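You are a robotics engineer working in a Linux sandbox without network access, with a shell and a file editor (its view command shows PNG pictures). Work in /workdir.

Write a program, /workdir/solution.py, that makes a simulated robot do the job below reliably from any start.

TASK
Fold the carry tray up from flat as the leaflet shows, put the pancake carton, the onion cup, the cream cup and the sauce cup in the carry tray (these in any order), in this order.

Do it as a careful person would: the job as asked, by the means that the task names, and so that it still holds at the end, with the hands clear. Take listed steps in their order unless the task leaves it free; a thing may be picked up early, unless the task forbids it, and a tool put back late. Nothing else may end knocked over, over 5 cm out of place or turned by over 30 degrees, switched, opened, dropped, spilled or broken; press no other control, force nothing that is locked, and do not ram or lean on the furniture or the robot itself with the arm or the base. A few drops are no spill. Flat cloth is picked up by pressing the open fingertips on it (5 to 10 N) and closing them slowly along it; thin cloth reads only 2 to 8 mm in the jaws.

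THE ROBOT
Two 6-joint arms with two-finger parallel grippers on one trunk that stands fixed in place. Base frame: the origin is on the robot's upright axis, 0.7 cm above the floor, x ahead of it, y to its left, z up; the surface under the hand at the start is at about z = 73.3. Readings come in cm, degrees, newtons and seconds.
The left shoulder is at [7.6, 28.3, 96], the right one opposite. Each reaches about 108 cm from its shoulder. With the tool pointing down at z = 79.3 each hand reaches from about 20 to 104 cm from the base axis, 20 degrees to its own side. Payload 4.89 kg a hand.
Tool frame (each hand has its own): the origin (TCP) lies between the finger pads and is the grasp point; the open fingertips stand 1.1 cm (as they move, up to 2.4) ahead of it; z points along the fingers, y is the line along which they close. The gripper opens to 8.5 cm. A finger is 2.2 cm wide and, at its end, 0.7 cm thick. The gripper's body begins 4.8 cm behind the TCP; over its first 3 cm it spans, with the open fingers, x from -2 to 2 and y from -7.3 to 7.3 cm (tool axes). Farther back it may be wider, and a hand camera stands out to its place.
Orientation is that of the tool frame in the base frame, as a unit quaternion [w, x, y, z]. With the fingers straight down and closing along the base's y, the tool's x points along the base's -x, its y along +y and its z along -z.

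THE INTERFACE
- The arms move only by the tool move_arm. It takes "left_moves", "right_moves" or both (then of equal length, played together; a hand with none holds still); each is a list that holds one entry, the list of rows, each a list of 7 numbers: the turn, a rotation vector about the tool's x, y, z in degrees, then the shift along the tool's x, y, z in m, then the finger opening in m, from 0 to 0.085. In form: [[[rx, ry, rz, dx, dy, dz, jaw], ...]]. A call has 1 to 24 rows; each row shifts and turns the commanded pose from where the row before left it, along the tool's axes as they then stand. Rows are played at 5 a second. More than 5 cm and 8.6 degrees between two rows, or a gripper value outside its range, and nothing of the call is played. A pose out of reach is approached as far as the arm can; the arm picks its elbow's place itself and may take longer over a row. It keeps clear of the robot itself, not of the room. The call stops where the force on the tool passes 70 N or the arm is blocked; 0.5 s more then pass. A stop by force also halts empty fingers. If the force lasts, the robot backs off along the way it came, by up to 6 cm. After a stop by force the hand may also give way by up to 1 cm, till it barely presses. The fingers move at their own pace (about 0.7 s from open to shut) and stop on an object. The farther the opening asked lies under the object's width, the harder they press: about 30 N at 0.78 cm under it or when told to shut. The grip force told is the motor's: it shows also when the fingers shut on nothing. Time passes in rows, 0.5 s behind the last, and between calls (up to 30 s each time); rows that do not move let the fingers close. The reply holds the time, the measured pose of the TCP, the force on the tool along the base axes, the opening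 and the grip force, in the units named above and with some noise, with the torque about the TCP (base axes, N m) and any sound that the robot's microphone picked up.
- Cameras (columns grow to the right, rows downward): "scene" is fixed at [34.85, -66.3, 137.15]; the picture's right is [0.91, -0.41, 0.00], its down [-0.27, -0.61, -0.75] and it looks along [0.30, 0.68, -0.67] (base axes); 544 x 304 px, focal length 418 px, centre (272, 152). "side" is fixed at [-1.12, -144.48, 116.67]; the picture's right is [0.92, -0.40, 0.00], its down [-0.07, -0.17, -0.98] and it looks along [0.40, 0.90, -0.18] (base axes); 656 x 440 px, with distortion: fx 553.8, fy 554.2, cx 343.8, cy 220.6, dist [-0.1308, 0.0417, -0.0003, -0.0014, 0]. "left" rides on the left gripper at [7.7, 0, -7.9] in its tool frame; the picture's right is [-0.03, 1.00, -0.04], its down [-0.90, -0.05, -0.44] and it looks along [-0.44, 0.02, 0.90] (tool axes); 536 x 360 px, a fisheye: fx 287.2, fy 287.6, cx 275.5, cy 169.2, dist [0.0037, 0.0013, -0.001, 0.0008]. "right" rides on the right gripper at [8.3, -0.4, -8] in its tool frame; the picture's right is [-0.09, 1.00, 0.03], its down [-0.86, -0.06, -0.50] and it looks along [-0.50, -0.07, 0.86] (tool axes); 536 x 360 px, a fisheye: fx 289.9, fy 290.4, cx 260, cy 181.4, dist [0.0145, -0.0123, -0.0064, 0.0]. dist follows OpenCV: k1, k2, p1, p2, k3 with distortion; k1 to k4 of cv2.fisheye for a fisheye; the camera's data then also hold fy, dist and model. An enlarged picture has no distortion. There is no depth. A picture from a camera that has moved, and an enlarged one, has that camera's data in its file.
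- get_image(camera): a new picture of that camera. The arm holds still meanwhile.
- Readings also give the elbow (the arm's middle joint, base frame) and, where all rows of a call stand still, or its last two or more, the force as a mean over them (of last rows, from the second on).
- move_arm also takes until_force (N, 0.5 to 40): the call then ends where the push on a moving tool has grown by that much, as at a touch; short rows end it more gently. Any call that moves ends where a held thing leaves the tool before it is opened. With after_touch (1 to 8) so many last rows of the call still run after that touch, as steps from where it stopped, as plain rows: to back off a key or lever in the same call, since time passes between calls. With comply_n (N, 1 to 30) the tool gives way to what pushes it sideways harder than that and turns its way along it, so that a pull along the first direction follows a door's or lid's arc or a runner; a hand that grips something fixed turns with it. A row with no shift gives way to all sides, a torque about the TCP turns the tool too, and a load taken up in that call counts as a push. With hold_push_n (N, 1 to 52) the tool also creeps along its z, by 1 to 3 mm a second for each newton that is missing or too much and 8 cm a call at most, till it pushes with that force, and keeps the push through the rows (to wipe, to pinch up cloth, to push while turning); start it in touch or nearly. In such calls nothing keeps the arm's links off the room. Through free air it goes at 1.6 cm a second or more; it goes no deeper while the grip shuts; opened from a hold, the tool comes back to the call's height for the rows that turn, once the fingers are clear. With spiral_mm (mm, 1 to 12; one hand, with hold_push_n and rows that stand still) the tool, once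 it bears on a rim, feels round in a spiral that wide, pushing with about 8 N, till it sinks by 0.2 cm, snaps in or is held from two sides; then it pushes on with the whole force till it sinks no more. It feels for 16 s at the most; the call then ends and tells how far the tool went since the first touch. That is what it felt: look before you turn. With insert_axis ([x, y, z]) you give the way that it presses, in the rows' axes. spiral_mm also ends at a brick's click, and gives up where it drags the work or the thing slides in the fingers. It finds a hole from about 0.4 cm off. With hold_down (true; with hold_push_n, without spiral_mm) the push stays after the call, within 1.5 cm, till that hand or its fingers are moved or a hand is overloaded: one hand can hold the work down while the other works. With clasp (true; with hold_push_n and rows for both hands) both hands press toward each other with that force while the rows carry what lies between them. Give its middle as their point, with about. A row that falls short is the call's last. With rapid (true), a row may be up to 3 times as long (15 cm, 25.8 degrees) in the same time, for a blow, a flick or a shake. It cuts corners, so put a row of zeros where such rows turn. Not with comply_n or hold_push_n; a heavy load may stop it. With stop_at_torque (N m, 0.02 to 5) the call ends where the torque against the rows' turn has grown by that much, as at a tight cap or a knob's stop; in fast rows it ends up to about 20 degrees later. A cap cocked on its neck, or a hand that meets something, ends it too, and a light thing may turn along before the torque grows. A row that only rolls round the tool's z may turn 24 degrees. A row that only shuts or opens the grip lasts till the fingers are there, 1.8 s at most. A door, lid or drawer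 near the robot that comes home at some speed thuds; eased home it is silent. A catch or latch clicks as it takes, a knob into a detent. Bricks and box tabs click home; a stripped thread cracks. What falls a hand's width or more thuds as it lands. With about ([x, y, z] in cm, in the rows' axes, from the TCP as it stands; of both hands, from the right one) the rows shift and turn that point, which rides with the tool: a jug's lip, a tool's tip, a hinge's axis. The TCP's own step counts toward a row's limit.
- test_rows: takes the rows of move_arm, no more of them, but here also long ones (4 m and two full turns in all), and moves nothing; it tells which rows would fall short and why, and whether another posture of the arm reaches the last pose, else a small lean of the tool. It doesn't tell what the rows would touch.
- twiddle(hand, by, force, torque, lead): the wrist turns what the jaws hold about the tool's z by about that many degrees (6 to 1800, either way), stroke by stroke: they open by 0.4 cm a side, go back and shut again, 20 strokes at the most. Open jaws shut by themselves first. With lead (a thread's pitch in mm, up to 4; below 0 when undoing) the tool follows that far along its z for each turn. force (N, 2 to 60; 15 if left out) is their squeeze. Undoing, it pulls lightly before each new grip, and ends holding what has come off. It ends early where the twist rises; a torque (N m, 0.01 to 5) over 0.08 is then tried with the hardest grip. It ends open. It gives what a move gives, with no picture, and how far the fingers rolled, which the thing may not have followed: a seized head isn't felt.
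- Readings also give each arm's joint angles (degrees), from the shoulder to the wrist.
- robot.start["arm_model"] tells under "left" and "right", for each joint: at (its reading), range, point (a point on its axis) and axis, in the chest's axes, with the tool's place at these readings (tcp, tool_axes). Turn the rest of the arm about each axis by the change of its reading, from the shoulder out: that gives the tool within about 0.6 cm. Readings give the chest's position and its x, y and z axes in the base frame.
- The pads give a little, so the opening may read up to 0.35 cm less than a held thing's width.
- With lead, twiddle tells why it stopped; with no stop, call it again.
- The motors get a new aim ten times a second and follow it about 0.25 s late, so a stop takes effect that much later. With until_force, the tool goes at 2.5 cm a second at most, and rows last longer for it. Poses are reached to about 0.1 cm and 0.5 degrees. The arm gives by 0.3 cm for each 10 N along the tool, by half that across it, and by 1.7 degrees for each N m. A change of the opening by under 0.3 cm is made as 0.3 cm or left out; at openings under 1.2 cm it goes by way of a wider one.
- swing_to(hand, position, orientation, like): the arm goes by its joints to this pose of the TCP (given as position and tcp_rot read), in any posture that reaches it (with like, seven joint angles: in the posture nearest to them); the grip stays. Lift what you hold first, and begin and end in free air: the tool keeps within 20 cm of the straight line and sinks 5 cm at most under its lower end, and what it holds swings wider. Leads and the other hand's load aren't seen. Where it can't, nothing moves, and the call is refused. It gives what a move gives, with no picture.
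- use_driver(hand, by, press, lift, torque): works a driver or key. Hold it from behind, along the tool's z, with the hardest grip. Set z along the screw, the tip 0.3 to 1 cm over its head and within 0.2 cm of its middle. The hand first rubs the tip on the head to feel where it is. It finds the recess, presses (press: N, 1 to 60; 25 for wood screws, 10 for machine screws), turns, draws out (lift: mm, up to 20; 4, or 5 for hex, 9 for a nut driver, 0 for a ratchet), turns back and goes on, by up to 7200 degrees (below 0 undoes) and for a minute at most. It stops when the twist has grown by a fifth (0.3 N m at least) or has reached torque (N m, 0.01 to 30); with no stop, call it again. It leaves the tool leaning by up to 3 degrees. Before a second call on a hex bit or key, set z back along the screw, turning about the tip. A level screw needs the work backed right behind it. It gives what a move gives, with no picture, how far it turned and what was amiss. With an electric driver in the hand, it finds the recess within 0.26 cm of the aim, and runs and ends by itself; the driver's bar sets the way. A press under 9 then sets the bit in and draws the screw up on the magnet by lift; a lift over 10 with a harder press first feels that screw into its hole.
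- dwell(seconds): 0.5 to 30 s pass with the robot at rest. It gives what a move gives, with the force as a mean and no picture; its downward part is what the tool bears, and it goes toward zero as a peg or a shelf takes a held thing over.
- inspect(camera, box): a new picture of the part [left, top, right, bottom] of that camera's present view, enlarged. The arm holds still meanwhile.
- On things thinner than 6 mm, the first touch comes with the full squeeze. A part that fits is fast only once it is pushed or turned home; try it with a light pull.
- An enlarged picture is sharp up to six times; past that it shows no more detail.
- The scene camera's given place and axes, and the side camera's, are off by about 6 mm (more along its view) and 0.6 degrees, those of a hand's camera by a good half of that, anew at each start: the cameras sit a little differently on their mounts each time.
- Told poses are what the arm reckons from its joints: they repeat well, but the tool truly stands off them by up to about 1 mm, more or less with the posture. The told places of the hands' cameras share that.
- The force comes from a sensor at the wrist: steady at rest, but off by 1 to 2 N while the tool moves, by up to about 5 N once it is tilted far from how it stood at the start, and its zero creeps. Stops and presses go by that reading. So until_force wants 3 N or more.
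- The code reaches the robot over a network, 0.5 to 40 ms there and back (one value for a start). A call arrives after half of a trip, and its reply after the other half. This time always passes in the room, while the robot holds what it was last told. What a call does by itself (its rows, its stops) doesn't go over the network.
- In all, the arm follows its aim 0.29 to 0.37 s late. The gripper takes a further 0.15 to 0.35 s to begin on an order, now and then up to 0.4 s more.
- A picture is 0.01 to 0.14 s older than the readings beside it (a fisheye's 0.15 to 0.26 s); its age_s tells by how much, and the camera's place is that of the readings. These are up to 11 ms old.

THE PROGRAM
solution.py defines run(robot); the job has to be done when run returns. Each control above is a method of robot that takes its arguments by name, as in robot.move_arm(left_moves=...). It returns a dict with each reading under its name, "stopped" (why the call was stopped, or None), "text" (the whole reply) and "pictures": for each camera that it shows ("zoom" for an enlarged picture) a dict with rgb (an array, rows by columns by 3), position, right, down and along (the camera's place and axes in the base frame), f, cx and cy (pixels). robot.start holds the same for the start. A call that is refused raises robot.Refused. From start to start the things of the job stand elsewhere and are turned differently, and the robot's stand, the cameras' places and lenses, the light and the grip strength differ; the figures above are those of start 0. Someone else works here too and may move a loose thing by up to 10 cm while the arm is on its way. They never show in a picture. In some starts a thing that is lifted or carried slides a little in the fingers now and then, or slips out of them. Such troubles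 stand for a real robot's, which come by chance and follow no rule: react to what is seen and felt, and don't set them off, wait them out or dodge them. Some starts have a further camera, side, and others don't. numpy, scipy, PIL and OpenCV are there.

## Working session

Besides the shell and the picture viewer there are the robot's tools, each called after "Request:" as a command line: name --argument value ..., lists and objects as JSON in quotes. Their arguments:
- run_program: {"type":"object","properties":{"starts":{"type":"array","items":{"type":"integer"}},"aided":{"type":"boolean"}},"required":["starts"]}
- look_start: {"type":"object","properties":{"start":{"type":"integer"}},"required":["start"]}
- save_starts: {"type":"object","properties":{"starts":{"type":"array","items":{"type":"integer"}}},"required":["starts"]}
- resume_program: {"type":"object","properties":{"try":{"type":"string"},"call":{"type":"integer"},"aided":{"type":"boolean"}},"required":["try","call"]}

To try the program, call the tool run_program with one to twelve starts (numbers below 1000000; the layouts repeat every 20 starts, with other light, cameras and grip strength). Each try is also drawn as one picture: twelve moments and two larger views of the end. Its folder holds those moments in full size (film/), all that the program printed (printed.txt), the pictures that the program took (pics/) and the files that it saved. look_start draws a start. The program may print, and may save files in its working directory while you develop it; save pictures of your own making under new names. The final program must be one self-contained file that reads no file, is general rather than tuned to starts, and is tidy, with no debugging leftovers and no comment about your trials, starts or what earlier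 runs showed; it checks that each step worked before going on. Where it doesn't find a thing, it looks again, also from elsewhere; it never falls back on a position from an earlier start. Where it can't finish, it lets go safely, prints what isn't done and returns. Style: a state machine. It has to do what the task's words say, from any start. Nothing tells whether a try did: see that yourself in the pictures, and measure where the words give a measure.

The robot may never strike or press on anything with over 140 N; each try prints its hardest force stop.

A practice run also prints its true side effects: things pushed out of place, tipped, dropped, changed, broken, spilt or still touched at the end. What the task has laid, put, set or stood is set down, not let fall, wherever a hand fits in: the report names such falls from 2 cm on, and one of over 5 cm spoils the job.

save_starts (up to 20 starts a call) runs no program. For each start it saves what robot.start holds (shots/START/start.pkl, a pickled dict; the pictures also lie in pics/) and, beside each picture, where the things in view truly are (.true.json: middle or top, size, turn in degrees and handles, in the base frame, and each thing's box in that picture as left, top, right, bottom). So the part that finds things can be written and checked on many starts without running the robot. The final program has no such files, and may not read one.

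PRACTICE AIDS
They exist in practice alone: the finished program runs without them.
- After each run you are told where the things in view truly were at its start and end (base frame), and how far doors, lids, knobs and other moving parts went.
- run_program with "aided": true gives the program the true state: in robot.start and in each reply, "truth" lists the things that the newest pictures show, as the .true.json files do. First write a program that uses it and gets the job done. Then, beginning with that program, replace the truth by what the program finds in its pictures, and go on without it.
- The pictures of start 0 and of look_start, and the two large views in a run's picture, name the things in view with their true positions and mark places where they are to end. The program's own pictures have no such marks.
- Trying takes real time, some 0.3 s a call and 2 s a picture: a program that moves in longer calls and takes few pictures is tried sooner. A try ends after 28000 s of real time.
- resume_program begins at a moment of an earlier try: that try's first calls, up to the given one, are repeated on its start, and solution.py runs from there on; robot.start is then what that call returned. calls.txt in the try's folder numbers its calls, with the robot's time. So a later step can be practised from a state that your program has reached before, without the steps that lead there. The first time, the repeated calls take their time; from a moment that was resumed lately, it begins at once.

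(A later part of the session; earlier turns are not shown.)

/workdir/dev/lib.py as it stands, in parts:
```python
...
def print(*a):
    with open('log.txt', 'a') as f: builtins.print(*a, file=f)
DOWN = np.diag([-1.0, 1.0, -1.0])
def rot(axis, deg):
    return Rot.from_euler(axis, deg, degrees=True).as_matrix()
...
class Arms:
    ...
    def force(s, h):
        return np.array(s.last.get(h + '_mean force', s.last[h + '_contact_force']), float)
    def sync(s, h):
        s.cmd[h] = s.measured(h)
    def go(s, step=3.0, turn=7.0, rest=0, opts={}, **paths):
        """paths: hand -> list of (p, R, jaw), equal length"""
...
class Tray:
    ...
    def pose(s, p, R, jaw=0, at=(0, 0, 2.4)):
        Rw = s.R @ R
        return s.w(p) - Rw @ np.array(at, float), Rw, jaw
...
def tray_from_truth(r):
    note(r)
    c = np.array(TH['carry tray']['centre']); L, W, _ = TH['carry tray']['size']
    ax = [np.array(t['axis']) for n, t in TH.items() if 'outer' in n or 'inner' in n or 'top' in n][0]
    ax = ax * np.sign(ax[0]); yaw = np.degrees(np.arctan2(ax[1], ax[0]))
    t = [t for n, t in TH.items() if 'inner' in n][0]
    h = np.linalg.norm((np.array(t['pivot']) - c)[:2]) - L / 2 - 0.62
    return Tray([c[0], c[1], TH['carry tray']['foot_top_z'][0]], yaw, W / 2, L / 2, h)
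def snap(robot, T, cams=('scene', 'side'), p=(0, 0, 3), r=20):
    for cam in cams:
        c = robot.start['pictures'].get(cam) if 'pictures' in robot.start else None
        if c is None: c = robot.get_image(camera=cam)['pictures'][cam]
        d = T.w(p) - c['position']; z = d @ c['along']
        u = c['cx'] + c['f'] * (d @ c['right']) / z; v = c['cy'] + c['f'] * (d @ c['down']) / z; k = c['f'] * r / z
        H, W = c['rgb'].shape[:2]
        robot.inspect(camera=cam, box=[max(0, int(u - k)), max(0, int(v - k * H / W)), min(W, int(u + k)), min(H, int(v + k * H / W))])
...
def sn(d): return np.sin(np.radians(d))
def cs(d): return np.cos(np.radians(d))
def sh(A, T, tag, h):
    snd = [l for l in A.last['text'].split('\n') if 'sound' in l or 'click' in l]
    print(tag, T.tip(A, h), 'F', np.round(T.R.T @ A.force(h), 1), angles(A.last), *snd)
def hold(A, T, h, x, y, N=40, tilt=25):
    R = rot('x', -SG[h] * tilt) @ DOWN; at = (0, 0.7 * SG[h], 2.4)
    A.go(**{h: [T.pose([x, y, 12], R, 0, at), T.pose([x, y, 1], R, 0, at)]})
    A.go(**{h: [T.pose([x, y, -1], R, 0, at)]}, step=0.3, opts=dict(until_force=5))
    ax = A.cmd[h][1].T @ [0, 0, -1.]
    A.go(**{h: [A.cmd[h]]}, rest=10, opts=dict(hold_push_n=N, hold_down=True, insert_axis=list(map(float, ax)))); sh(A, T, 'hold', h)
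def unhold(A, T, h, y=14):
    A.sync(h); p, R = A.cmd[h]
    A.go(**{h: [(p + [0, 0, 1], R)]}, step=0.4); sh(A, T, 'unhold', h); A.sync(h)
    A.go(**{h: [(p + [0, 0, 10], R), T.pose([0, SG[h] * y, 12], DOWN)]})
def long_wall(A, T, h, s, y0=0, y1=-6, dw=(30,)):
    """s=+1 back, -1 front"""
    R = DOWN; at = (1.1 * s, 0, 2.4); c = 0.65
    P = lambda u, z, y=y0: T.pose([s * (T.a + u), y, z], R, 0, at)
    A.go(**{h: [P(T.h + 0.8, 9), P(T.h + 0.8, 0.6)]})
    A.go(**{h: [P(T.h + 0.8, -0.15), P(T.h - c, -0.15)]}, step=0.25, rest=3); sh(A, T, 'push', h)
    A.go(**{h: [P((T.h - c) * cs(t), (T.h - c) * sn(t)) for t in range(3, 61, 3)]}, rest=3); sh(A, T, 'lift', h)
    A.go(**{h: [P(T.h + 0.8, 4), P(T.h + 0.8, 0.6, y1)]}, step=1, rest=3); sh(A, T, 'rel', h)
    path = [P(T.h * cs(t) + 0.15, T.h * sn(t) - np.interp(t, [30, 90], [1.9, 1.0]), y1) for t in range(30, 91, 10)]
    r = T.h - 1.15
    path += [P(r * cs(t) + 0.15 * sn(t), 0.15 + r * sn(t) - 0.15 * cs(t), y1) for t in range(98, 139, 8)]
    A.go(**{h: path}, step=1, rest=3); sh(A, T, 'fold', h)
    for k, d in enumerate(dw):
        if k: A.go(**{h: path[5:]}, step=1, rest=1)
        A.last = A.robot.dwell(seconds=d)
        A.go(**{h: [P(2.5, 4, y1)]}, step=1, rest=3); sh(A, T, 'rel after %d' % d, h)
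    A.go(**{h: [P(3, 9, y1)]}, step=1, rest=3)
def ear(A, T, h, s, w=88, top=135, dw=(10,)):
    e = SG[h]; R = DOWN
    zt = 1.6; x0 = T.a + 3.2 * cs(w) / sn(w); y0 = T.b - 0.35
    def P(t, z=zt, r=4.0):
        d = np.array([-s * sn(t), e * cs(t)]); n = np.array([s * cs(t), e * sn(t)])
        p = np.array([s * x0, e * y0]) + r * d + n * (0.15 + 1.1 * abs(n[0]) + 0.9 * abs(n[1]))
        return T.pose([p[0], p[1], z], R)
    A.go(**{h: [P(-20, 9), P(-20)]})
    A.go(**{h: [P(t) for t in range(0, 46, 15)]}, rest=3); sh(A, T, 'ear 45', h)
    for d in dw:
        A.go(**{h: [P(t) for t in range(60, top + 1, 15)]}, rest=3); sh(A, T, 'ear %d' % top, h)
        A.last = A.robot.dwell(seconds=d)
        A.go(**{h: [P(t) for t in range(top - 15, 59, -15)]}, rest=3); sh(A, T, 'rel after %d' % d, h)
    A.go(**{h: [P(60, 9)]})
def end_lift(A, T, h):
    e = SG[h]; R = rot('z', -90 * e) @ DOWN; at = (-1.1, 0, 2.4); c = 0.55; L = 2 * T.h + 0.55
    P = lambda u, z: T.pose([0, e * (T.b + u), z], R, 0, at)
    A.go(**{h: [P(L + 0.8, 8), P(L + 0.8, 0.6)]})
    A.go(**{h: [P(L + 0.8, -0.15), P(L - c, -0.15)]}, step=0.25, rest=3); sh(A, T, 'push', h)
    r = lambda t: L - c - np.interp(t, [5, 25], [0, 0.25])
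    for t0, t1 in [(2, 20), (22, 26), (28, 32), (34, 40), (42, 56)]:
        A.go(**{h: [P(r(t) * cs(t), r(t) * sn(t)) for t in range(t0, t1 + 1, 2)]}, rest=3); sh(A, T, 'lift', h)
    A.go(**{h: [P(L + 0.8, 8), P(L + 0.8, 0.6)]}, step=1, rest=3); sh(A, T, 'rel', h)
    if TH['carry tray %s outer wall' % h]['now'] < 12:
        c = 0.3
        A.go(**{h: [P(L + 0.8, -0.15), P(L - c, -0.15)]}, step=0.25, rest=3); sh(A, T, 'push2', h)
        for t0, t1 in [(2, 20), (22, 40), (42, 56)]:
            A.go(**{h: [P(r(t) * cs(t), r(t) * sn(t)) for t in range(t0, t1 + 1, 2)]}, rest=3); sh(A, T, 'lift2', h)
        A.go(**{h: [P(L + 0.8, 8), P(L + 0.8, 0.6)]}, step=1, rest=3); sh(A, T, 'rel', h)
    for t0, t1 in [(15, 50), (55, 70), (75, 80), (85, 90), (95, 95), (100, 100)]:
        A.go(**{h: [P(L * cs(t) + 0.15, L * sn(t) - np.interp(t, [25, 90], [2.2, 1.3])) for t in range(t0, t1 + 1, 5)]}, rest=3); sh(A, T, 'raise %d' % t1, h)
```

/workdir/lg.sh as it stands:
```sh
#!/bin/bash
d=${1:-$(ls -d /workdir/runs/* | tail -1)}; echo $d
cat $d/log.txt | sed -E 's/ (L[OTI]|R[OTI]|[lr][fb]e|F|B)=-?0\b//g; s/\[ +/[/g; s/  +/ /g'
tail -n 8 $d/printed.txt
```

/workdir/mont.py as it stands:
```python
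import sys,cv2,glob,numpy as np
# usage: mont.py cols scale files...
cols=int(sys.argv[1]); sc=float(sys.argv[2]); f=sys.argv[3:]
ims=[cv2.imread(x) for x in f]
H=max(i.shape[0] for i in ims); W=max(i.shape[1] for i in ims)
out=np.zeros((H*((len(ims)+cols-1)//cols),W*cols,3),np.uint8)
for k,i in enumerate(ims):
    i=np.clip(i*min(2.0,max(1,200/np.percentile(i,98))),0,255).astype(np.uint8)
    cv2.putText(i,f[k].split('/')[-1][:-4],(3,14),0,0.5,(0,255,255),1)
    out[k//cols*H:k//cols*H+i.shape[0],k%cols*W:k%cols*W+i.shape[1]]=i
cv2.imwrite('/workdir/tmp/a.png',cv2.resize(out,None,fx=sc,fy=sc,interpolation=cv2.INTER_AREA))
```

Request:
run_program --starts '[6]' --aided true

```text
start 6: the program ran to its end; ended at 364 s after 63 calls; force stops 0; side effects: carry is still touched; picture: runs/010_start6/film.png
truly, at the start (base frame, cm): carry tray middle [52.5, 0.0, 74.4], turned -91.0 degrees; pancake carton middle [45.8, 33.5, 76.3], turned 147.0 degrees; carry tray inside top [52.9, 0.0, 74.6], turned -91.0 degrees; onion cup middle [57.8, 34.6, 75.9], turned -116.0 degrees; cream cup middle [45.4, -27.5, 75.9], turned -41.0 degrees; sauce cup middle [64.7, -25.7, 75.9], turned -94.0 degrees; carry tray right inner wall middle [52.2, -17.4, 74.4], turned to 0.0 degrees (shut 90.0, open 0.0); carry tray right wall top middle [52.2, -14.6, 74.4], turned to 0.0 degrees (shut 90.0, open 0.0); carry tray right back ear middle [62.4, -12.6, 74.4], turned to 0.0 degrees (shut 90.0, open 0.0); carry tray right outer wall middle [52.3, -11.8, 74.4], turned to 0.0 degrees (shut 90.0, open 0.0); carry tray right front ear middle [42.1, -12.2, 74.4], turned to 0.0 degrees (shut 90.0, open 0.0); carry tray back wall middle [62.8, -0.1, 74.4],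 turned to 0.0 degrees (shut 90.0, open 0.0); carry tray left inner wall middle [52.8, 17.4, 74.4], turned to 0.0 degrees (shut 90.0, open 0.0); carry tray left wall top middle [52.7, 14.7, 74.4], turned to 0.0 degrees (shut 90.0, open 0.0); carry tray front wall middle [42.2, 0.2, 74.4], turned to 0.0 degrees (shut 90.0, open 0.0); carry tray left back ear middle [62.9, 12.3, 74.4], turned to 0.0 degrees (shut 90.0, open 0.0)
truly, at the end (base frame, cm): carry tray middle [52.8, 0.0, 74.4], turned -91.0 degrees; pancake carton middle [45.8, 33.5, 76.3], turned 147.0 degrees; carry tray inside top [53.3, 0.0, 74.6], turned -91.0 degrees; onion cup middle [57.8, 34.6, 75.9], turned -116.0 degrees; cream cup middle [45.4, -27.5, 75.9], turned -41.0 degrees; sauce cup middle [64.7, -25.7, 75.9], turned -94.0 degrees; carry tray back wall middle [61.2, -0.2, 76.9], turned to 77.7 degrees (shut 90.0, open 0.0); carry tray left outer wall middle [53.1, 11.8, 74.4], turned to 0.0 degrees (shut 90.0, open 0.0); carry tray left back ear middle [61.5, 12.3, 76.7], turned to -1.2 degrees (shut 90.0, open 0.0); carry tray left wall top middle [53.1, 14.6, 74.4], turned to -0.0 degrees (shut 90.0, open 0.0); carry tray right inner wall middle [52.4, -17.4, 74.4], turned to -0.0 degrees (shut 90.0, open 0.0); carry tray right back ear middle [57.6, -9.9, 77.5], turned to 76.4 degrees (shut 90.0, open 0.0); carry tray front wall middle [42.5, 0.2, 74.4], turned to 0.1 degrees (shut 90.0, open 0.0); carry tray right wall top middle [52.5, -14.6, 74.4], turned to -0.0 degrees (shut 90.0, open 0.0); carry tray left inner wall middle [53.2, 17.4, 74.4], turned to -0.0 degrees (shut 90.0, open 0.0); carry tray right outer wall middle [52.6, -11.8, 74.4], turned to 0.0 degrees (shut 90.0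, open 0.0)
truly, parts that move: carry tray right inner wall turns from 90 (shut) to 0 (open) degrees: 0 at the start, 0 to 0 on the way, -0 at the end; carry tray right wall top turns from 90 (shut) to 0 (open) degrees: 0 at the start, 0 to 0 on the way, -0 at the end; carry tray right back ear turns from 90 (shut) to 0 (open) degrees: 0 at the start, -1.7 to 129.5 on the way, 76.4 at the end; carry tray right outer wall turns from 90 (shut) to 0 (open) degrees: 0 at the start, 0 to 0 on the way, 0 at the end; carry tray right front ear turns from 90 (shut) to 0 (open) degrees: 0 at the start, 0 to 0 on the way, -0 at the end; carry tray back wall turns from 90 (shut) to 0 (open) degrees: 0 at the start, 0 to 135.1 on the way, 77.7 at the end; carry tray left inner wall turns from 90 (shut) to 0 (open) degrees: 0 at the start, 0 to 0 on the way, -0 at the end; carry tray left wall top turns from 90 (shut) to 0 (open) degrees: 0 at the start, 0 to 0 on the way, -0 at the end
```

```bash
cd /workdir; ./lg.sh | sed 's/, 74.4\] -91.0 t0//; s/ l[fb]e=-1//g'; d=$(ls -d runs/* | tail -1); tail -n 1 $d/calls.txt | cut -c1-100
```

```text
/workdir/runs/010_start6
[52.5 0. 74.3] 7.8 9.3 4.983019828209314
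STOPPED stopped in row 6 (left hand): the force on the tool changed by as much as was asked; the c
hold [-2.97 2.36 0.23] F [-9. 1.8 34. ] tray [52.5, 0.0
push [13.79 -0.01 0.05] F [15.8 2.6 -0.4] B=1 tray [52.5, 0.0
lift [11.52 -0.04 4.26] F [10.8 -0.7 7.8] B=58 tray [52.5, 0.0
rel [14.7 -5.97 0.55] F [0.4 0.3 -0.4] B=27 tray [52.5, 0.0
fold [6.3 -6.05 2.92] F [4.6 -1.6 2.2] B=134 rbe=-1 tray [52.5, 0.0
rel after 5 [11.35 -6.02 3.98] F [0.2 0.1 -0.9] B=78 rbe=-1 tray [52.5, 0.0
rel after 10 [11.35 -6.04 3.98] F [-0.1 0. -0.3] B=80 rbe=-1 tray [52.5, 0.0
rel after 15 [11.29 -6.06 4.07] F [-0.1 -0.1 -0.6] B=80 rbe=-1 tray [52.5, 0.0
rel after 30 [11.32 -6.04 4.09] F [-0.2 -0.1 -0.4] B=80 rbe=-1 tray [52.6, 0.0
rel after 30 [11.32 -6.03 4.06] F [-0.3 0.1 -0.7] B=80 rbe=-1 tray [52.6, 0.0
unhold [-2.81 2.31 0.28] F [0.9 -1. 15.5] B=80 rbe=-1 tray [52.6, 0.0
STOPPED stopped in row 4 (left hand): the force on the tool changed by as much as was asked; the c
hold [2.87 2.4 0.23] F [-10.7 1.9 37.8] B=80 rbe=-1 tray [52.5, 0.1
push [-13.81 -0.1 -0.03] F [-11.8 0.2 4.6] B=80 rbe=-1 tray [52.6, 0.1
lift [-11.21 -0.1 3.88] F [-0.5 -0.1 -0.9] B=80 rbe=-1 tray [52.7, 0.1
rel [-14.84 -6.08 0.65] F [0. 0.3 -0.5] B=80 rbe=-1 tray [52.7, 0.1
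fold [-6.29 -6.04 2.93] F [-0.1 0.3 -0.6] B=80 tray [52.7, 0.1
rel after 30 [-11.45 -6.12 4.08] F [0.7 0.3 -0.4] B=80 tray [52.7, 0.0
rel after 30 [-11.44 -6.09 4.09] F [0.3 0.1 -0.4] B=80 tray [52.8, 0.0
ear 45 [-6.22 -12.96 1.68] F [-0.1 0.1 -0.3] B=80 tray [52.8, 0.0
ear 120 [-3.77 -8.33 1.69] F [-0.1 0.1 -0.6] B=80 rbe=-1 tray [52.8, 0.0
rel after 10 [-5.24 -12.31 1.66] F [-0.1 0. -0.4] B=80 rbe=-1 tray [52.8, 0.0
ear 120 [-3.71 -8.29 1.66] F [-0.2 0.2 -0.6] B=80 rbe=-1 tray [52.8, 0.0
rel after 20 [-5.23 -12.32 1.69] F [0.2 0.2 -0.7] B=80 rbe=-1 tray [52.8, 0.0
ear 45 [6.16 -12.9 1.71] F [1.3 -0.9 -0.8] B=91 rbe=45 tray [52.8, 0.0
ear 135 [3.92 -7.28 1.72] F [-0.2 -0.4 -0.4] B=81 rbe=130 tray [52.8, 0.0
rel after 10 [5.11 -12.26 1.68] F [0.2 0.4 -0.8] B=79 rbe=76 tray [52.8, 0.0
ear 135 [3.94 -7.28 1.7 ] F [-0.3 -0.5 -0.6] B=78 rbe=129 tray [52.8, 0.0
rel after 20 [5.12 -12.26 1.7 ] F [0.3 -0.2 -0.5] B=78 rbe=76 tray [52.8, 0.0
end [-0.09 -22.05 10.09] F [0.2 0.8 -0.2] B=78 rbe=76 tray [52.8, 0.0
63 364.4 s move_arm
```

```bash
cd /workdir; python3 - <<'EOF'
s=open('dev/lib.py').read()
s=s.replace("def hold(A, T, h, x, y, N=40, tilt=25):","def hold(A, T, h, x, y, N=42, tilt=25, brace=(0,0)):")
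s=s.replace("""insert_axis=list(map(float, ax)))); sh(A, T, 'hold', h)
""","""insert_axis=list(map(float, ax)))); sh(A, T, 'hold', h)
    err = A.force(h) + T.R @ [*brace, 0]; err[2] = 0; p, R = A.cmd[h]
    A.go(**{h: [(p + err / 55, R)]}, rest=6, opts=dict(hold_push_n=N, hold_down=True, insert_axis=list(map(float, ax)))); sh(A, T, 'hold', h)
""")
s=s.replace("""    A.go(**{h: [(p + [0, 0, 1], R)]}, step=0.4); sh(A, T, 'unhold', h); A.sync(h)""","""    A.go(**{h: [(p + [0, 0, 3], R)]}, step=0.5, rest=2); sh(A, T, 'unhold', h); A.sync(h)""")
s=s.replace("dw=(30,)):","dw=(10,), top=150):").replace("for t in range(98, 139, 8)]","for t in np.linspace(98, top + 4, 8)]")
s=s.replace("for t in range(60, top + 1, 15)]","for t in np.linspace(60, top, 7)]")
s=s.replace("for t0, t1 in [(2, 20), (22, 26), (28, 32), (34, 40), (42, 56)]:","for t0, t1 in [(2, 20), (22, 56)]:").replace("['now'] < 12:","['now'] < 4:").replace("for t0, t1 in [(15, 50), (55, 70), (75, 80), (85, 90), (95, 95), (100, 100)]:","for t0, t1 in [(15, 70), (75, 90), (95, 100)]:")
open('dev/lib.py','w').write(s)
EOF
cat > dev/e1.py <<'EOF'
def run(robot):
    A = Arms(robot); T = tray_from_truth(robot.start); print(T.c, T.a, T.b, T.h)
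    hold(A, T, 'left', -3, 3, brace=(6,0))
    long_wall(A, T, 'right', 1)
    A.go(right=[T.pose([0, -14, 10], DOWN)])
    unhold(A, T, 'left', 6); hold(A, T, 'left', 3, 3, brace=(-6,0))
    long_wall(A, T, 'right', -1)
    ear(A, T, 'right', -1, top=145, dw=(6,))
    ear(A, T, 'right', 1, top=145, dw=(6,))
    A.go(right=[T.pose([0, -22, 10], rot('z', 90) @ DOWN)], rest=2); sh(A, T, 'end', 'right')
    end_lift(A, T, 'right')
    robot.get_image(camera='left')
EOF
cat dev/lib.py dev/e1.py > solution.py
```

```text
(no output)
```

Request:
run_program --starts '[6]' --aided true

```text
start 6: the program ran to its end; ended at 174 s after 54 calls; force stops 0; side effects: carry is still touched; carry right inner is still touched; picture: runs/011_start6/film.png
truly, at the start (base frame, cm): carry tray middle [52.5, 0.0, 74.4], turned -91.0 degrees; pancake carton middle [45.8, 33.5, 76.3], turned 147.0 degrees; carry tray inside top [52.9, 0.0, 74.6], turned -91.0 degrees; onion cup middle [57.8, 34.6, 75.9], turned -116.0 degrees; cream cup middle [45.4, -27.5, 75.9], turned -41.0 degrees; sauce cup middle [64.7, -25.7, 75.9], turned -94.0 degrees; carry tray right inner wall middle [52.2, -17.4, 74.4], turned to 0.0 degrees (shut 90.0, open 0.0); carry tray right wall top middle [52.2, -14.6, 74.4], turned to 0.0 degrees (shut 90.0, open 0.0); carry tray right back ear middle [62.4, -12.6, 74.4], turned to 0.0 degrees (shut 90.0, open 0.0); carry tray right outer wall middle [52.3, -11.8, 74.4], turned to 0.0 degrees (shut 90.0, open 0.0); carry tray right front ear middle [42.1, -12.2, 74.4], turned to 0.0 degrees (shut 90.0, open 0.0); carry tray back wall middle [62.8, -0.1, 74.4], turned to 0.0 degrees (shut 90.0, open 0.0); carry tray left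 inner wall middle [52.8, 17.4, 74.4], turned to 0.0 degrees (shut 90.0, open 0.0); carry tray left wall top middle [52.7, 14.7, 74.4], turned to 0.0 degrees (shut 90.0, open 0.0); carry tray front wall middle [42.2, 0.2, 74.4], turned to 0.0 degrees (shut 90.0, open 0.0); carry tray left back ear middle [62.9, 12.3, 74.4], turned to 0.0 degrees (shut 90.0, open 0.0)
truly, at the end (base frame, cm): carry tray middle [52.6, 0.1, 74.4], turned -91.0 degrees; pancake carton middle [45.8, 33.5, 76.3], turned 147.0 degrees; carry tray inside top [53.1, 0.1, 74.6], turned -91.0 degrees; onion cup middle [57.8, 34.6, 75.9], turned -116.0 degrees; cream cup middle [45.4, -27.5, 75.9], turned -41.0 degrees; sauce cup middle [64.7, -25.7, 75.9], turned -94.0 degrees; carry tray right inner wall middle [52.6, -8.0, 82.3], turned to 7.1 degrees (shut 90.0, open 0.0); carry tray right wall top middle [52.6, -9.1, 79.7], turned to 16.9 degrees (shut 90.0, open 0.0); carry tray back wall middle [60.8, 0.0, 76.9], turned to 82.7 degrees (shut 90.0, open 0.0); carry tray right outer wall middle [52.6, -9.2, 76.9], turned to 90.5 degrees (shut 90.0, open 0.0); carry tray left outer wall middle [52.8, 11.9, 74.4], turned to 0.0 degrees (shut 90.0, open 0.0); carry tray right front ear middle [47.9, -8.9, 77.2], turned to 90.1 degrees (shut 90.0, open 0.0); carry tray right back ear middle [57.2, -9.0, 77.2], turned to 90.1 degrees (shut 90.0, open 0.0); carry tray left back ear middle [61.6, 12.4, 76.7], turned to -12.1 degrees (shut 90.0, open 0.0); carry tray front wall middle [44.6, 0.2, 76.9], turned to 83.5 degrees (shut 90.0, open 0.0); carry tray left wall top middle [52.8, 14.7, 74.4], turned to -0.0 degrees (shut 90.0, open 0.0)
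truly, parts that move: carry tray right inner wall turns from 90 (shut) to 0 (open) degrees: 0 at the start, -1.5 to 13 on the way, 7.1 at the end; carry tray right wall top turns from 90 (shut) to 0 (open) degrees: 0 at the start, 0 to 19.5 on the way, 16.9 at the end; carry tray right back ear turns from 90 (shut) to 0 (open) degrees: 0 at the start, -27.2 to 140.2 on the way, 90.1 at the end; carry tray right outer wall turns from 90 (shut) to 0 (open) degrees: 0 at the start, 0 to 90.5 on the way, 90.5 at the end; carry tray right front ear turns from 90 (shut) to 0 (open) degrees: 0 at the start, -27.9 to 143.5 on the way, 90.1 at the end; carry tray back wall turns from 90 (shut) to 0 (open) degrees: 0 at the start, 0 to 145.8 on the way, 82.7 at the end; carry tray left inner wall turns from 90 (shut) to 0 (open) degrees: 0 at the start, 0 to 0 on the way, -0 at the end; carry tray left wall top turns from 90 (shut) to 0 (open) degrees: 0 at the start, 0 to 0 on the way, -0 at the end
```

```bash
cd /workdir; ./lg.sh | sed 's/, 74.4\] -91.0 t0//; s/ l[fb]e=-1\b//g'; d=$(ls -d runs/* | tail -1); tail -n 1 $d/calls.txt | cut -c1-100
```

```text
/workdir/runs/011_start6
[52.5 0. 74.3] 7.8 9.3 4.983019828209314
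STOPPED stopped in row 6 (left hand): the force on the tool changed by as much as was asked; the c
hold [-2.98 2.35 0.23] F [-9.3 1.9 35.6] tray [52.5, 0.0
hold [-2.98 2.34 0.24] F [-8.2 1.5 41.9] tray [52.5, 0.0
push [13.78 -0.05 0.06] F [15.1 -0.1 -0.2] tray [52.5, 0.0
lift [11.44 -0.08 4.27] F [11.2 -1.3 8.2] B=60 tray [52.5, 0.0
rel [14.66 -6.06 0.61] F [-0.2 0.1 -0.2] B=28 tray [52.5, 0.0
fold [5.87 -6.07 2.47] F [8.7 -2.6 11.5] B=144 lbe=-20 rbe=-20 tray [52.5, 0.0
rel after 10 [11.41 -5.98 3.93] F [-0.2 -0.3 -0.8] B=86 lbe=-12 rbe=-12 tray [52.5, 0.0
unhold [-3.09 2.37 1.6 ] F [-1.1 -0.2 -0.4] B=86 lbe=-12 rbe=-12 tray [52.4, 0.1
STOPPED stopped in row 5 (left hand): the force on the tool changed by as much as was asked; the c
hold [3.01 2.31 0.24] F [-9.6 2.4 35.6] B=86 lbe=-12 rbe=-12 tray [52.5, 0.1
hold [3.03 2.32 0.24] F [-2.8 0.3 41.6] B=86 lbe=-12 rbe=-12 tray [52.5, 0.1
push [-13.91 -0.03 -0.01] F [-19.4 -0.3 8.4] B=86 lbe=-12 rbe=-12 tray [52.5, 0.1
lift [-11.55 -0.07 4.15] F [-14.8 -3.5 13.4] F=56 B=86 lbe=-12 rbe=-12 tray [52.7, 0.1
rel [-14.72 -6.01 0.53] F [0.5 0. -0.4] F=26 B=86 lbe=-12 rbe=-12 tray [52.7, 0.1
fold [-5.76 -6.01 2.33] F [-10.9 -1. 13.1] F=145 B=86 lfe=-23 lbe=-12 rfe=-23 tray [52.7, 0.1
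rel after 10 [-11.38 -6.11 3.91] F [0.4 -0.3 -0.8] F=87 B=86 lfe=-13 lbe=-12 rfe=-13 tray [52.7, 0.1
ear 45 [-6.15 -12.93 1.54] F [-1.1 -0.6 -0.3] F=91 B=86 lbe=-12 rfe=40 tray [52.7, 0.1
ear 145 [-4.3 -6.65 1.54] F [0.6 -1.1 -0.4] F=86 B=86 lbe=-12 rfe=144 rbe=-12 tray [52.7, 0.1
rel after 6 [-4.59 -11.66 1.5 ] F [0.1 0.1 -0.4] F=84 B=86 lbe=-12 rfe=84 rbe=-12 tray [52.7, 0.1
ear 45 [6.17 -12.98 1.51] F [1.2 -0.4 -0.8] F=84 B=91 lbe=-12 rfe=84 rbe=43 tray [52.7, 0.1
ear 145 [4.32 -6.61 1.43] F [-0.7 -0.7 -0.4] F=84 B=87 lbe=-12 rfe=84 rbe=140 tray [52.7, 0.1
rel after 6 [4.63 -11.63 1.49] F [0.1 0. -0.6] F=84 B=84 lbe=-12 rfe=84 rbe=82 tray [52.7, 0.1
end [0.02 -22.02 9.95] F [0.3 0.2 -0.7] F=84 B=84 lbe=-12 rfe=84 rbe=82 tray [52.7, 0.1
push [-0.01 -20.7 -0.02] F [-0.7 -9.3 4.6] F=84 B=84 lbe=-12 rfe=84 rbe=82 tray [52.7, 0.1
lift [-0. -19.92 3.3 ] F [-0.5 -9.9 2.2] F=84 B=84 lbe=-12 rfe=84 rbe=82 RO=6 RT=14 RI=13 tray [52.7, 0.1
lift [-0.07 -15.87 7.97] F [-0.5 -0.2 -0.8] F=84 B=84 lbe=-12 rfe=84 rbe=82 RT=5 RI=-2 tray [52.7, 0.1
rel [-0.06 -21.81 0.48] F [0.1 -0.2 -0.2] F=84 B=84 lbe=-12 rfe=84 rbe=82 RT=5 RI=-2 tray [52.7, 0.1
push2 [0. -20.77 -0.05] F [-1.1 -4.3 5.5] F=84 B=84 lbe=-12 rfe=84 rbe=82 RT=5 RI=-2 tray [52.7, 0.1
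lift2 [-0.05 -19.94 3.3 ] F [-1.5 -3.9 -0.8] F=84 B=84 lbe=-12 rfe=84 rbe=82 RO=9 RT=16 RI=7 tray [52.7, 0.1
lift2 [-0.05 -18.05 6.28] F [-0.4 -3.7 -0.4] F=84 B=84 lbe=-12 rfe=84 rbe=82 RO=26 RT=20 RI=10 tray [52.7, 0.1
lift2 [-0.07 -16.07 8.13] F [-0.2 -2.5 -0.2] F=84 B=84 lbe=-12 rfe=84 rbe=82 RO=42 RT=19 RI=10 tray [52.6, 0.1
rel [-0.06 -21.76 0.47] F [0.1 -0. -0.7] F=84 B=84 lbe=-12 rfe=84 rbe=82 RO=16 RT=6 tray [52.6, 0.1
raise 70 [-0.02 -14.18 8.16] F [-0.6 -1.5 -0.9] F=84 B=83 lbe=-12 rfe=84 rbe=84 RO=57 RT=16 RI=7 tray [52.6, 0.1
raise 90 [-0.04 -10.61 9.06] F [0.8 -1.6 -0.3] F=84 B=83 lbe=-12 rfe=88 rbe=88 RO=80 RT=15 RI=6 tray [52.6, 0.1
raise 100 [-0.02 -8.8 8.88] F [0. -2.1 -0.3] F=84 B=83 lbe=-12 rfe=90 rbe=90 RO=90 RT=17 RI=7 tray [52.6, 0.1
54 173.8 s get_image
```

```bash
cd /workdir; cat > dev/e1.py <<'EOF'
def run(robot):
    A = Arms(robot); T = Tray([52.6, 0.1, 74.3], -1, 7.8, 9.3, 4.98)
    h='right'; e=-1
    R0 = rot('z', -90 * e) @ DOWN
    def P(t):
        rt = min(t - 12, 92)
        r = np.interp(t, [55, 89.9, 90, 130], [3.9, 5.3, 3.1, 3.7])
        v = 0.65 * sn(rt) + r * sn(t) - 0.15 * cs(t); z = T.h + 0.15 + 0.65 * cs(rt) + r * cs(t) + 0.15 * sn(t)
        at = (-1.1 if t < 90 else 1.1, 0, 2.4)
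        return T.pose([0, e * (T.b - v), z], rot('x', e * np.interp(t, [120, 170], [0, 6])) @ R0, 0, at)
    for t in [40, 60, 80, 100, 120, 140, 155, 165, 170, 175, 180, 184, 188]:
        A.go(right=[P(t-10), P(t)] if t<=155 else [P(t)], step=0.5, rest=3); sh(A, T, 'roll %d' % t, h)
        if np.linalg.norm(A.force(h))>35: break
        if t in (100,155,170): robot.inspect(camera='left', box=[0,60,200,300])
        x=A.last['text'].split('\n')[-1]
        if not x.startswith('chest'): print(x)
    robot.inspect(camera='left', box=[0,60,200,300])
    A.go(right=[P(150)], step=0.6, rest=3); sh(A, T, 'rel', h)
    robot.inspect(camera='left', box=[0,60,200,300])
    A.go(right=[T.pose([0,-5,11],R0), T.pose([0,-20,11],R0)], rest=3); sh(A, T, 'rel', h)
    snap(robot, T, ['side'], p=(0, -8, 4), r=13)
EOF
cat dev/lib.py dev/e1.py > solution.py
```

```text
(no output)
```

Request:
resume_program --try "runs/011_start6" --call 54 --aided true

```text
start 6: the program ran to its end; ended at 204 s after 22 calls; force stops 1, the hardest at 70 N; side effects: carry is still touched; picture: runs/012_start6/film.png
truly, at the start (base frame, cm): carry tray middle [52.5, 0.0, 74.4], turned -91.0 degrees; pancake carton middle [45.8, 33.5, 76.3], turned 147.0 degrees; carry tray inside top [52.9, 0.0, 74.6], turned -91.0 degrees; onion cup middle [57.8, 34.6, 75.9], turned -116.0 degrees; cream cup middle [45.4, -27.5, 75.9], turned -41.0 degrees; sauce cup middle [64.7, -25.7, 75.9], turned -94.0 degrees; carry tray right inner wall middle [52.2, -17.4, 74.4], turned to 0.0 degrees (shut 90.0, open 0.0); carry tray right wall top middle [52.2, -14.6, 74.4], turned to 0.0 degrees (shut 90.0, open 0.0); carry tray right back ear middle [62.4, -12.6, 74.4], turned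 to 0.0 degrees (shut 90.0, open 0.0); carry tray right outer wall middle [52.3, -11.8, 74.4], turned to 0.0 degrees (shut 90.0, open 0.0); carry tray right front ear middle [42.1, -12.2, 74.4], turned to 0.0 degrees (shut 90.0, open 0.0); carry tray back wall middle [62.8, -0.1, 74.4], turned to 0.0 degrees (shut 90.0, open 0.0); carry tray left inner wall middle [52.8, 17.4, 74.4], turned to 0.0 degrees (shut 90.0, open 0.0); carry tray left wall top middle [52.7, 14.7, 74.4], turned to 0.0 degrees (shut 90.0, open 0.0); carry tray front wall middle [42.2, 0.2, 74.4], turned to 0.0 degrees (shut 90.0, open 0.0); carry tray left back ear middle [62.9, 12.3, 74.4], turned to 0.0 degrees (shut 90.0, open 0.0)
truly, at the end (base frame, cm): carry tray middle [52.6, -2.0, 74.4], turned -90.0 degrees; pancake carton middle [45.8, 33.5, 76.3], turned 147.0 degrees; carry tray inside top [53.0, -2.0, 74.6], turned -90.0 degrees; cream cup middle [45.4, -27.5, 75.9], turned -41.0 degrees; sauce cup middle [64.7, -25.7, 75.9], turned -94.0 degrees; carry tray back wall middle [60.5, -2.0, 76.9], turned to 86.7 degrees (shut 90.0, open 0.0); carry tray left outer wall middle [52.5, 9.8, 74.5], turned to 0.4 degrees (shut 90.0, open 0.0); carry tray left back ear middle [61.2, 10.4, 76.7], turned to -12.1 degrees (shut 90.0, open 0.0); carry tray left wall top middle [52.5, 12.6, 74.5], turned to -0.0 degrees (shut 90.0, open 0.0); carry tray right inner wall middle [52.6, -12.3, 80.5], turned to 33.3 degrees (shut 90.0, open 0.0); carry tray right wall top middle [52.6, -14.3, 78.7], turned to 57.0 degrees (shut 90.0, open 0.0); carry tray front wall middle [44.6, -2.1, 76.9], turned to 86.7 degrees (shut 90.0, open 0.0); carry tray left inner wall middle [52.5, 15.3, 74.5],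 turned to -0.0 degrees (shut 90.0, open 0.0); carry tray right outer wall middle [52.6, -12.9, 76.4], turned to 52.1 degrees (shut 90.0, open 0.0); carry tray left front ear middle [43.8, 10.3, 76.7], turned to -13.0 degrees (shut 90.0, open 0.0); carry tray right front ear middle [48.1, -11.3, 77.0], turned to 85.2 degrees (shut 90.0, open 0.0)
truly, parts that move: carry tray right inner wall turns from 90 (shut) to 0 (open) degrees: 0 at the start, -1.5 to 61.6 on the way, 33.3 at the end; carry tray right wall top turns from 90 (shut) to 0 (open) degrees: 0 at the start, 0 to 98.9 on the way, 57 at the end; carry tray right back ear turns from 90 (shut) to 0 (open) degrees: 0 at the start, -27.2 to 140.2 on the way, 85.2 at the end; carry tray right outer wall turns from 90 (shut) to 0 (open) degrees: 0 at the start, 0 to 91.4 on the way, 52.1 at the end; carry tray right front ear turns from 90 (shut) to 0 (open) degrees: 0 at the start, -27.9 to 143.5 on the way, 85.2 at the end; carry tray back wall turns from 90 (shut) to 0 (open) degrees: 0 at the start, 0 to 145.8 on the way, 86.7 at the end; carry tray left inner wall turns from 90 (shut) to 0 (open) degrees: 0 at the start, 0 to 0 on the way, -0 at the end; carry tray left wall top turns from 90 (shut) to 0 (open) degrees: 0 at the start, 0 to 0 on the way, -0 at the end
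```

```bash
cd /workdir; ./lg.sh | sed 's/, 74.4\] -91.0 t0//; s/ l[fb]e=-1.\b//g'; d=$(ls -d runs/* | tail -1); tail -n 1 $d/calls.txt | cut -c1-100; python3 mont.py 3 0.6 $d/pics/*zoom.png
```

```text
/workdir/runs/012_start6
roll 40 [0.05 -7.71 8.84] F [-0.4 -3.4 0.4] F=83 B=82 rfe=98 rbe=97 RO=91 RT=24 RI=12 tray [52.6, 0.1
roll 60 [0.05 -6.4 7.81] F [0.2 -2.7 1.1] F=83 B=82 rfe=100 rbe=98 RO=91 RT=44 RI=12 tray [52.6, 0.1
roll 80 [0.03 -4.96 6.44] F [-0.1 -1.1 1.2] F=83 B=82 rfe=97 rbe=96 RO=91 RT=66 RI=11 tray [52.6, 0.1
roll 100 [0.09 -4.39 4.93] F [0.1 -2.3 5.9] F=84 B=84 rfe=96 rbe=96 RO=91 RT=77 RI=19 tray [52.6, 0.1
roll 120 [0.09 -4.33 3.57] F [0.6 -0. 3. ] F=86 B=86 rfe=93 rbe=93 RO=91 RT=95 RI=21 tray [52.6, 0.1
roll 140 [0.1 -4.94 2.48] F [0.7 2.9 2.5] F=87 B=87 rfe=92 rbe=92 RO=90 RT=99 RI=36 tray [52.6, 0.1
roll 155 [0.11 -5.66 1.86] F [0. 2.6 2.6] F=87 B=87 rfe=90 rbe=90 RO=90 RT=99 RI=51 tray [52.6, 0.1
roll 165 [0.12 -6.1 1.64] F [-0.6 8.3 3.5] F=87 B=87 rfe=90 rbe=90 RO=90 RT=98 RI=59 tray [52.6, 0.1
roll 170 [0.11 -6.24 1.64] F [-0.6 12.5 4.8] F=87 B=87 rfe=90 rbe=90 RO=89 RT=98 RI=61 tray [52.6, 0.1
roll 175 [0.11 -6.28 1.65] F [-0.1 19.6 6.1] F=87 B=87 rfe=90 rbe=90 RO=89 RT=97 RI=62 tray [52.6, 0.0
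STOPPED stopped in row 3 (left hand): the force on the tool passed its limit at 70 N (the readings
roll 180 [0.23 -6.47 1.72] F [-1. 22.1 7.5] F=87 B=87 rfe=90 rbe=90 LO=1 RO=89 RT=97 RI=58 tray [52.6, -0.4, 74.4] -90.0 t0
stopped in row 3 (left hand): the force on the tool passed its limit at 70 N (the readings are from after the stop); the commanded pose is now the measured one
roll 184 [-0.05 -7.65 1.33] F [0.3 3.7 3. ] F=87 B=87 rfe=90 rbe=90 RO=89 RT=98 RI=61 tray [52.5, -1.5, 74.4] -90.0 t0
stops so far: 1, the hardest at 70 N
roll 188 [-0.02 -7.91 1.25] F [-0.9 2.1 0.2] F=87 B=87 rfe=90 rbe=90 RO=89 RT=98 RI=58 tray [52.6, -2.0, 74.4] -90.0 t0
stops so far: 1, the hardest at 70 N
rel [-0.08 -5.61 1.93] F [-0.1 -0.1 -0.5] F=87 B=87 rfe=85 rbe=85 RO=52 RT=57 RI=33 tray [52.6, -2.0, 74.4] -90.0 t0
rel [-0.05 -20.05 11.07] F [0.1 0. -0.6] F=87 B=87 RO=52 RT=57 RI=33 tray [52.6, -2.0, 74.4] -90.0 t0
76 203.7 s inspect
```

View /workdir/tmp/a.png

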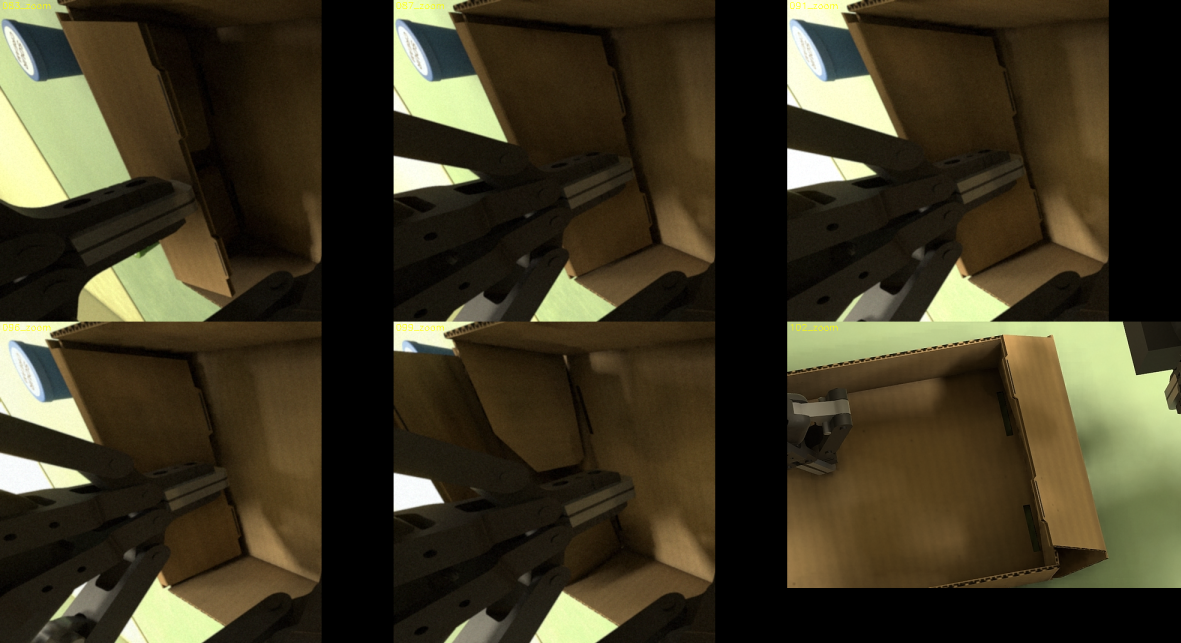

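```bash
cd /workdir; cat > dev/e1.py <<'EOF'
def run(robot):
    A = Arms(robot); T = Tray([52.6, 0.1, 74.3], -1, 7.8, 9.3, 4.98)
    h='right'; e=-1
    R0 = rot('z', -90 * e) @ DOWN
    def P(t):
        rt = min(t - 12, 92)
        r = np.interp(t, [55, 89.9, 90, 130], [3.9, 5.3, 3.1, 3.9])
        v = 0.65 * sn(rt) + r * sn(t) - 0.15 * cs(t); z = T.h + 0.15 + 0.65 * cs(rt) + r * cs(t) + 0.15 * sn(t)
        z += np.interp(t, [155, 165, 180], [0, 0.5, 1.0])
        at = (-1.1 if t < 90 else 1.1, 0, 2.4)
        return T.pose([0, e * (T.b - v), z], rot('x', e * np.interp(t, [120, 150], [0, 6])) @ R0, 0, at)
    A.go(right=[P(t) for t in range(30,151,10)], step=0.5)
    for t in [155, 160, 165, 170, 175, 180, 184, 188, 192]:
        ok=A.go(right=[P(t)], step=0.2, rest=3); sh(A, T, 'roll %d' % t, h); print('      L', A.force('left'))
        if np.linalg.norm(A.force(h))>35 or not ok: break
        if t in (170,): robot.inspect(camera='left', box=[60,80,180,200])
        x=A.last['text'].split('\n')[-1]
        if not x.startswith('chest'): print(x)
    robot.inspect(camera='left', box=[60,80,180,200])
    A.go(right=[P(150)], step=0.6, rest=3); sh(A, T, 'rel', h)
    robot.inspect(camera='left', box=[60,80,180,200])
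EOF
cat dev/lib.py dev/e1.py > solution.py
```

```text
(no output)
```

Request:
resume_program --try "runs/011_start6" --call 54 --aided true

```text
start 6: the program ran to its end; ended at 192 s after 12 calls; force stops 1, the hardest at 70 N; side effects: carry is still touched; carry right inner is still touched; picture: runs/013_start6/film.png
truly, at the start (base frame, cm): carry tray middle [52.5, 0.0, 74.4], turned -91.0 degrees; pancake carton middle [45.8, 33.5, 76.3], turned 147.0 degrees; carry tray inside top [52.9, 0.0, 74.6], turned -91.0 degrees; onion cup middle [57.8, 34.6, 75.9], turned -116.0 degrees; cream cup middle [45.4, -27.5, 75.9], turned -41.0 degrees; sauce cup middle [64.7, -25.7, 75.9], turned -94.0 degrees; carry tray right inner wall middle [52.2, -17.4, 74.4], turned to 0.0 degrees (shut 90.0, open 0.0); carry tray right wall top middle [52.2, -14.6, 74.4], turned to 0.0 degrees (shut 90.0, open 0.0); carry tray right back ear middle [62.4, -12.6, 74.4], turned to 0.0 degrees (shut 90.0, open 0.0); carry tray right outer wall middle [52.3, -11.8, 74.4], turned to 0.0 degrees (shut 90.0, open 0.0); carry tray right front ear middle [42.1, -12.2, 74.4], turned to 0.0 degrees (shut 90.0, open 0.0); carry tray back wall middle [62.8, -0.1, 74.4], turned to 0.0 degrees (shut 90.0, open 0.0); carry tray left inner wall middle [52.8, 17.4, 74.4], turned to 0.0 degrees (shut 90.0, open 0.0); carry tray left wall top middle [52.7, 14.7, 74.4], turned to 0.0 degrees (shut 90.0, open 0.0); carry tray front wall middle [42.2, 0.2, 74.4], turned to 0.0 degrees (shut 90.0, open 0.0); carry tray left back ear middle [62.9, 12.3, 74.4], turned to 0.0 degrees (shut 90.0, open 0.0)
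truly, at the end (base frame, cm): carry tray middle [52.7, -0.3, 74.4], turned -90.0 degrees; pancake carton middle [45.8, 33.5, 76.3], turned 147.0 degrees; carry tray inside top [53.1, -0.3, 74.6], turned -90.0 degrees; cream cup middle [45.4, -27.5, 75.9], turned -41.0 degrees; sauce cup middle [64.7, -25.7, 75.9], turned -94.0 degrees; carry tray right inner wall middle [52.7, -7.7, 77.4], turned to 51.7 degrees (shut 90.0, open 0.0); carry tray right wall top middle [52.7, -9.5, 79.4], turned to 92.6 degrees (shut 90.0, open 0.0); carry tray right outer wall middle [52.7, -9.7, 76.9], turned to 88.1 degrees (shut 90.0, open 0.0); carry tray back wall middle [60.6, -0.3, 76.9], turned to 86.4 degrees (shut 90.0, open 0.0); carry tray right front ear middle [48.2, -9.4, 77.0], turned to 89.5 degrees (shut 90.0, open 0.0); carry tray right back ear middle [57.2, -9.3, 77.0], turned to 89.5 degrees (shut 90.0, open 0.0); carry tray left outer wall middle [52.6, 11.5, 74.5], turned to 0.6 degrees (shut 90.0, open 0.0); carry tray front wall middle [44.7, -0.3, 76.9], turned to 86.4 degrees (shut 90.0, open 0.0); carry tray left back ear middle [61.3, 12.1, 76.7], turned to -12.1 degrees (shut 90.0, open 0.0); carry tray left wall top middle [52.6, 14.3, 74.5], turned to -0.0 degrees (shut 90.0, open 0.0); carry tray left inner wall middle [52.6, 17.1, 74.5], turned to -0.0 degrees (shut 90.0, open 0.0)
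truly, parts that move: carry tray right inner wall turns from 90 (shut) to 0 (open) degrees: 0 at the start, 0 to 62.3 on the way, 51.7 at the end; carry tray right wall top turns from 90 (shut) to 0 (open) degrees: 0 at the start, 0 to 98.9 on the way, 92.6 at the end; carry tray right back ear turns from 90 (shut) to 0 (open) degrees: 0 at the start, 0 to 90.8 on the way, 89.5 at the end; carry tray right outer wall turns from 90 (shut) to 0 (open) degrees: 0 at the start, 0 to 90.5 on the way, 88.1 at the end; carry tray right front ear turns from 90 (shut) to 0 (open) degrees: 0 at the start, 0 to 90.7 on the way, 89.5 at the end; carry tray back wall turns from 90 (shut) to 0 (open) degrees: 0 at the start, 0 to 86.5 on the way, 86.4 at the end; carry tray left inner wall turns from 90 (shut) to 0 (open) degrees: 0 at the start, 0 to 0 on the way, -0 at the end; carry tray left wall top turns from 90 (shut) to 0 (open) degrees: 0 at the start, 0 to 0 on the way, -0 at the end
```

```bash
cd /workdir; ./lg.sh | sed 's/, 74.4\] -91.0 t0//; s/ l[fb]e=-1.\b//g'; d=$(ls -d runs/* | tail -1); tail -n 1 $d/calls.txt | cut -c1-100; python3 mont.py 3 0.7 $d/pics/*zoom.png
```

```text
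/workdir/runs/013_start6
roll 155 [0.07 -5.61 1.66] F [0.2 3.4 1.6] F=86 B=86 rfe=90 rbe=90 RO=90 RT=99 RI=52 tray [52.6, 0.1
 L [0.18 0.84 41.68]
roll 160 [0.04 -5.91 1.58] F [0.4 3.9 -0.9] F=86 B=86 rfe=90 rbe=90 RO=90 RT=98 RI=57 tray [52.6, 0.1
 L [0.08 0.79 41.73]
roll 165 [0.01 -6.24 1.77] F [-0.1 4.9 -1. ] F=86 B=86 rfe=90 rbe=90 RO=89 RT=98 RI=61 tray [52.6, 0.1
 L [0.08 0.72 41.74]
roll 170 [0.02 -6.27 1.78] F [-2.3 11.8 -1.5] F=86 B=86 rfe=90 rbe=90 RO=89 RT=98 RI=61 tray [52.6, 0.1
 L [0.18 0.31 41.69]
roll 175 [0.05 -6.45 1.94] F [-0.7 17.7 -2.6] F=86 B=86 rfe=90 rbe=90 RO=89 RT=97 RI=62 tray [52.6, 0.0, 74.4] -90.0 t0
 L [0.25 -1.85 41.7 ]
STOPPED stopped in row 3 (left hand): the force on the tool passed its limit at 70 N (the readings
roll 180 [0.16 -6.51 2.14] F [-0. 1.6 1.8] F=86 B=86 rfe=90 rbe=90 LO=1 RO=89 RT=96 RI=59 tray [52.7, -0.3, 74.4] -90.0 t0
 L [-2.4 -0.5 5.9]
rel [-0.05 -5.39 1.63] F [-0.2 1.1 0.7] F=86 B=86 rfe=90 rbe=90 LO=1 RO=88 RT=93 RI=52 tray [52.7, -0.3, 74.4] -90.0 t0
66 191.8 s inspect
```

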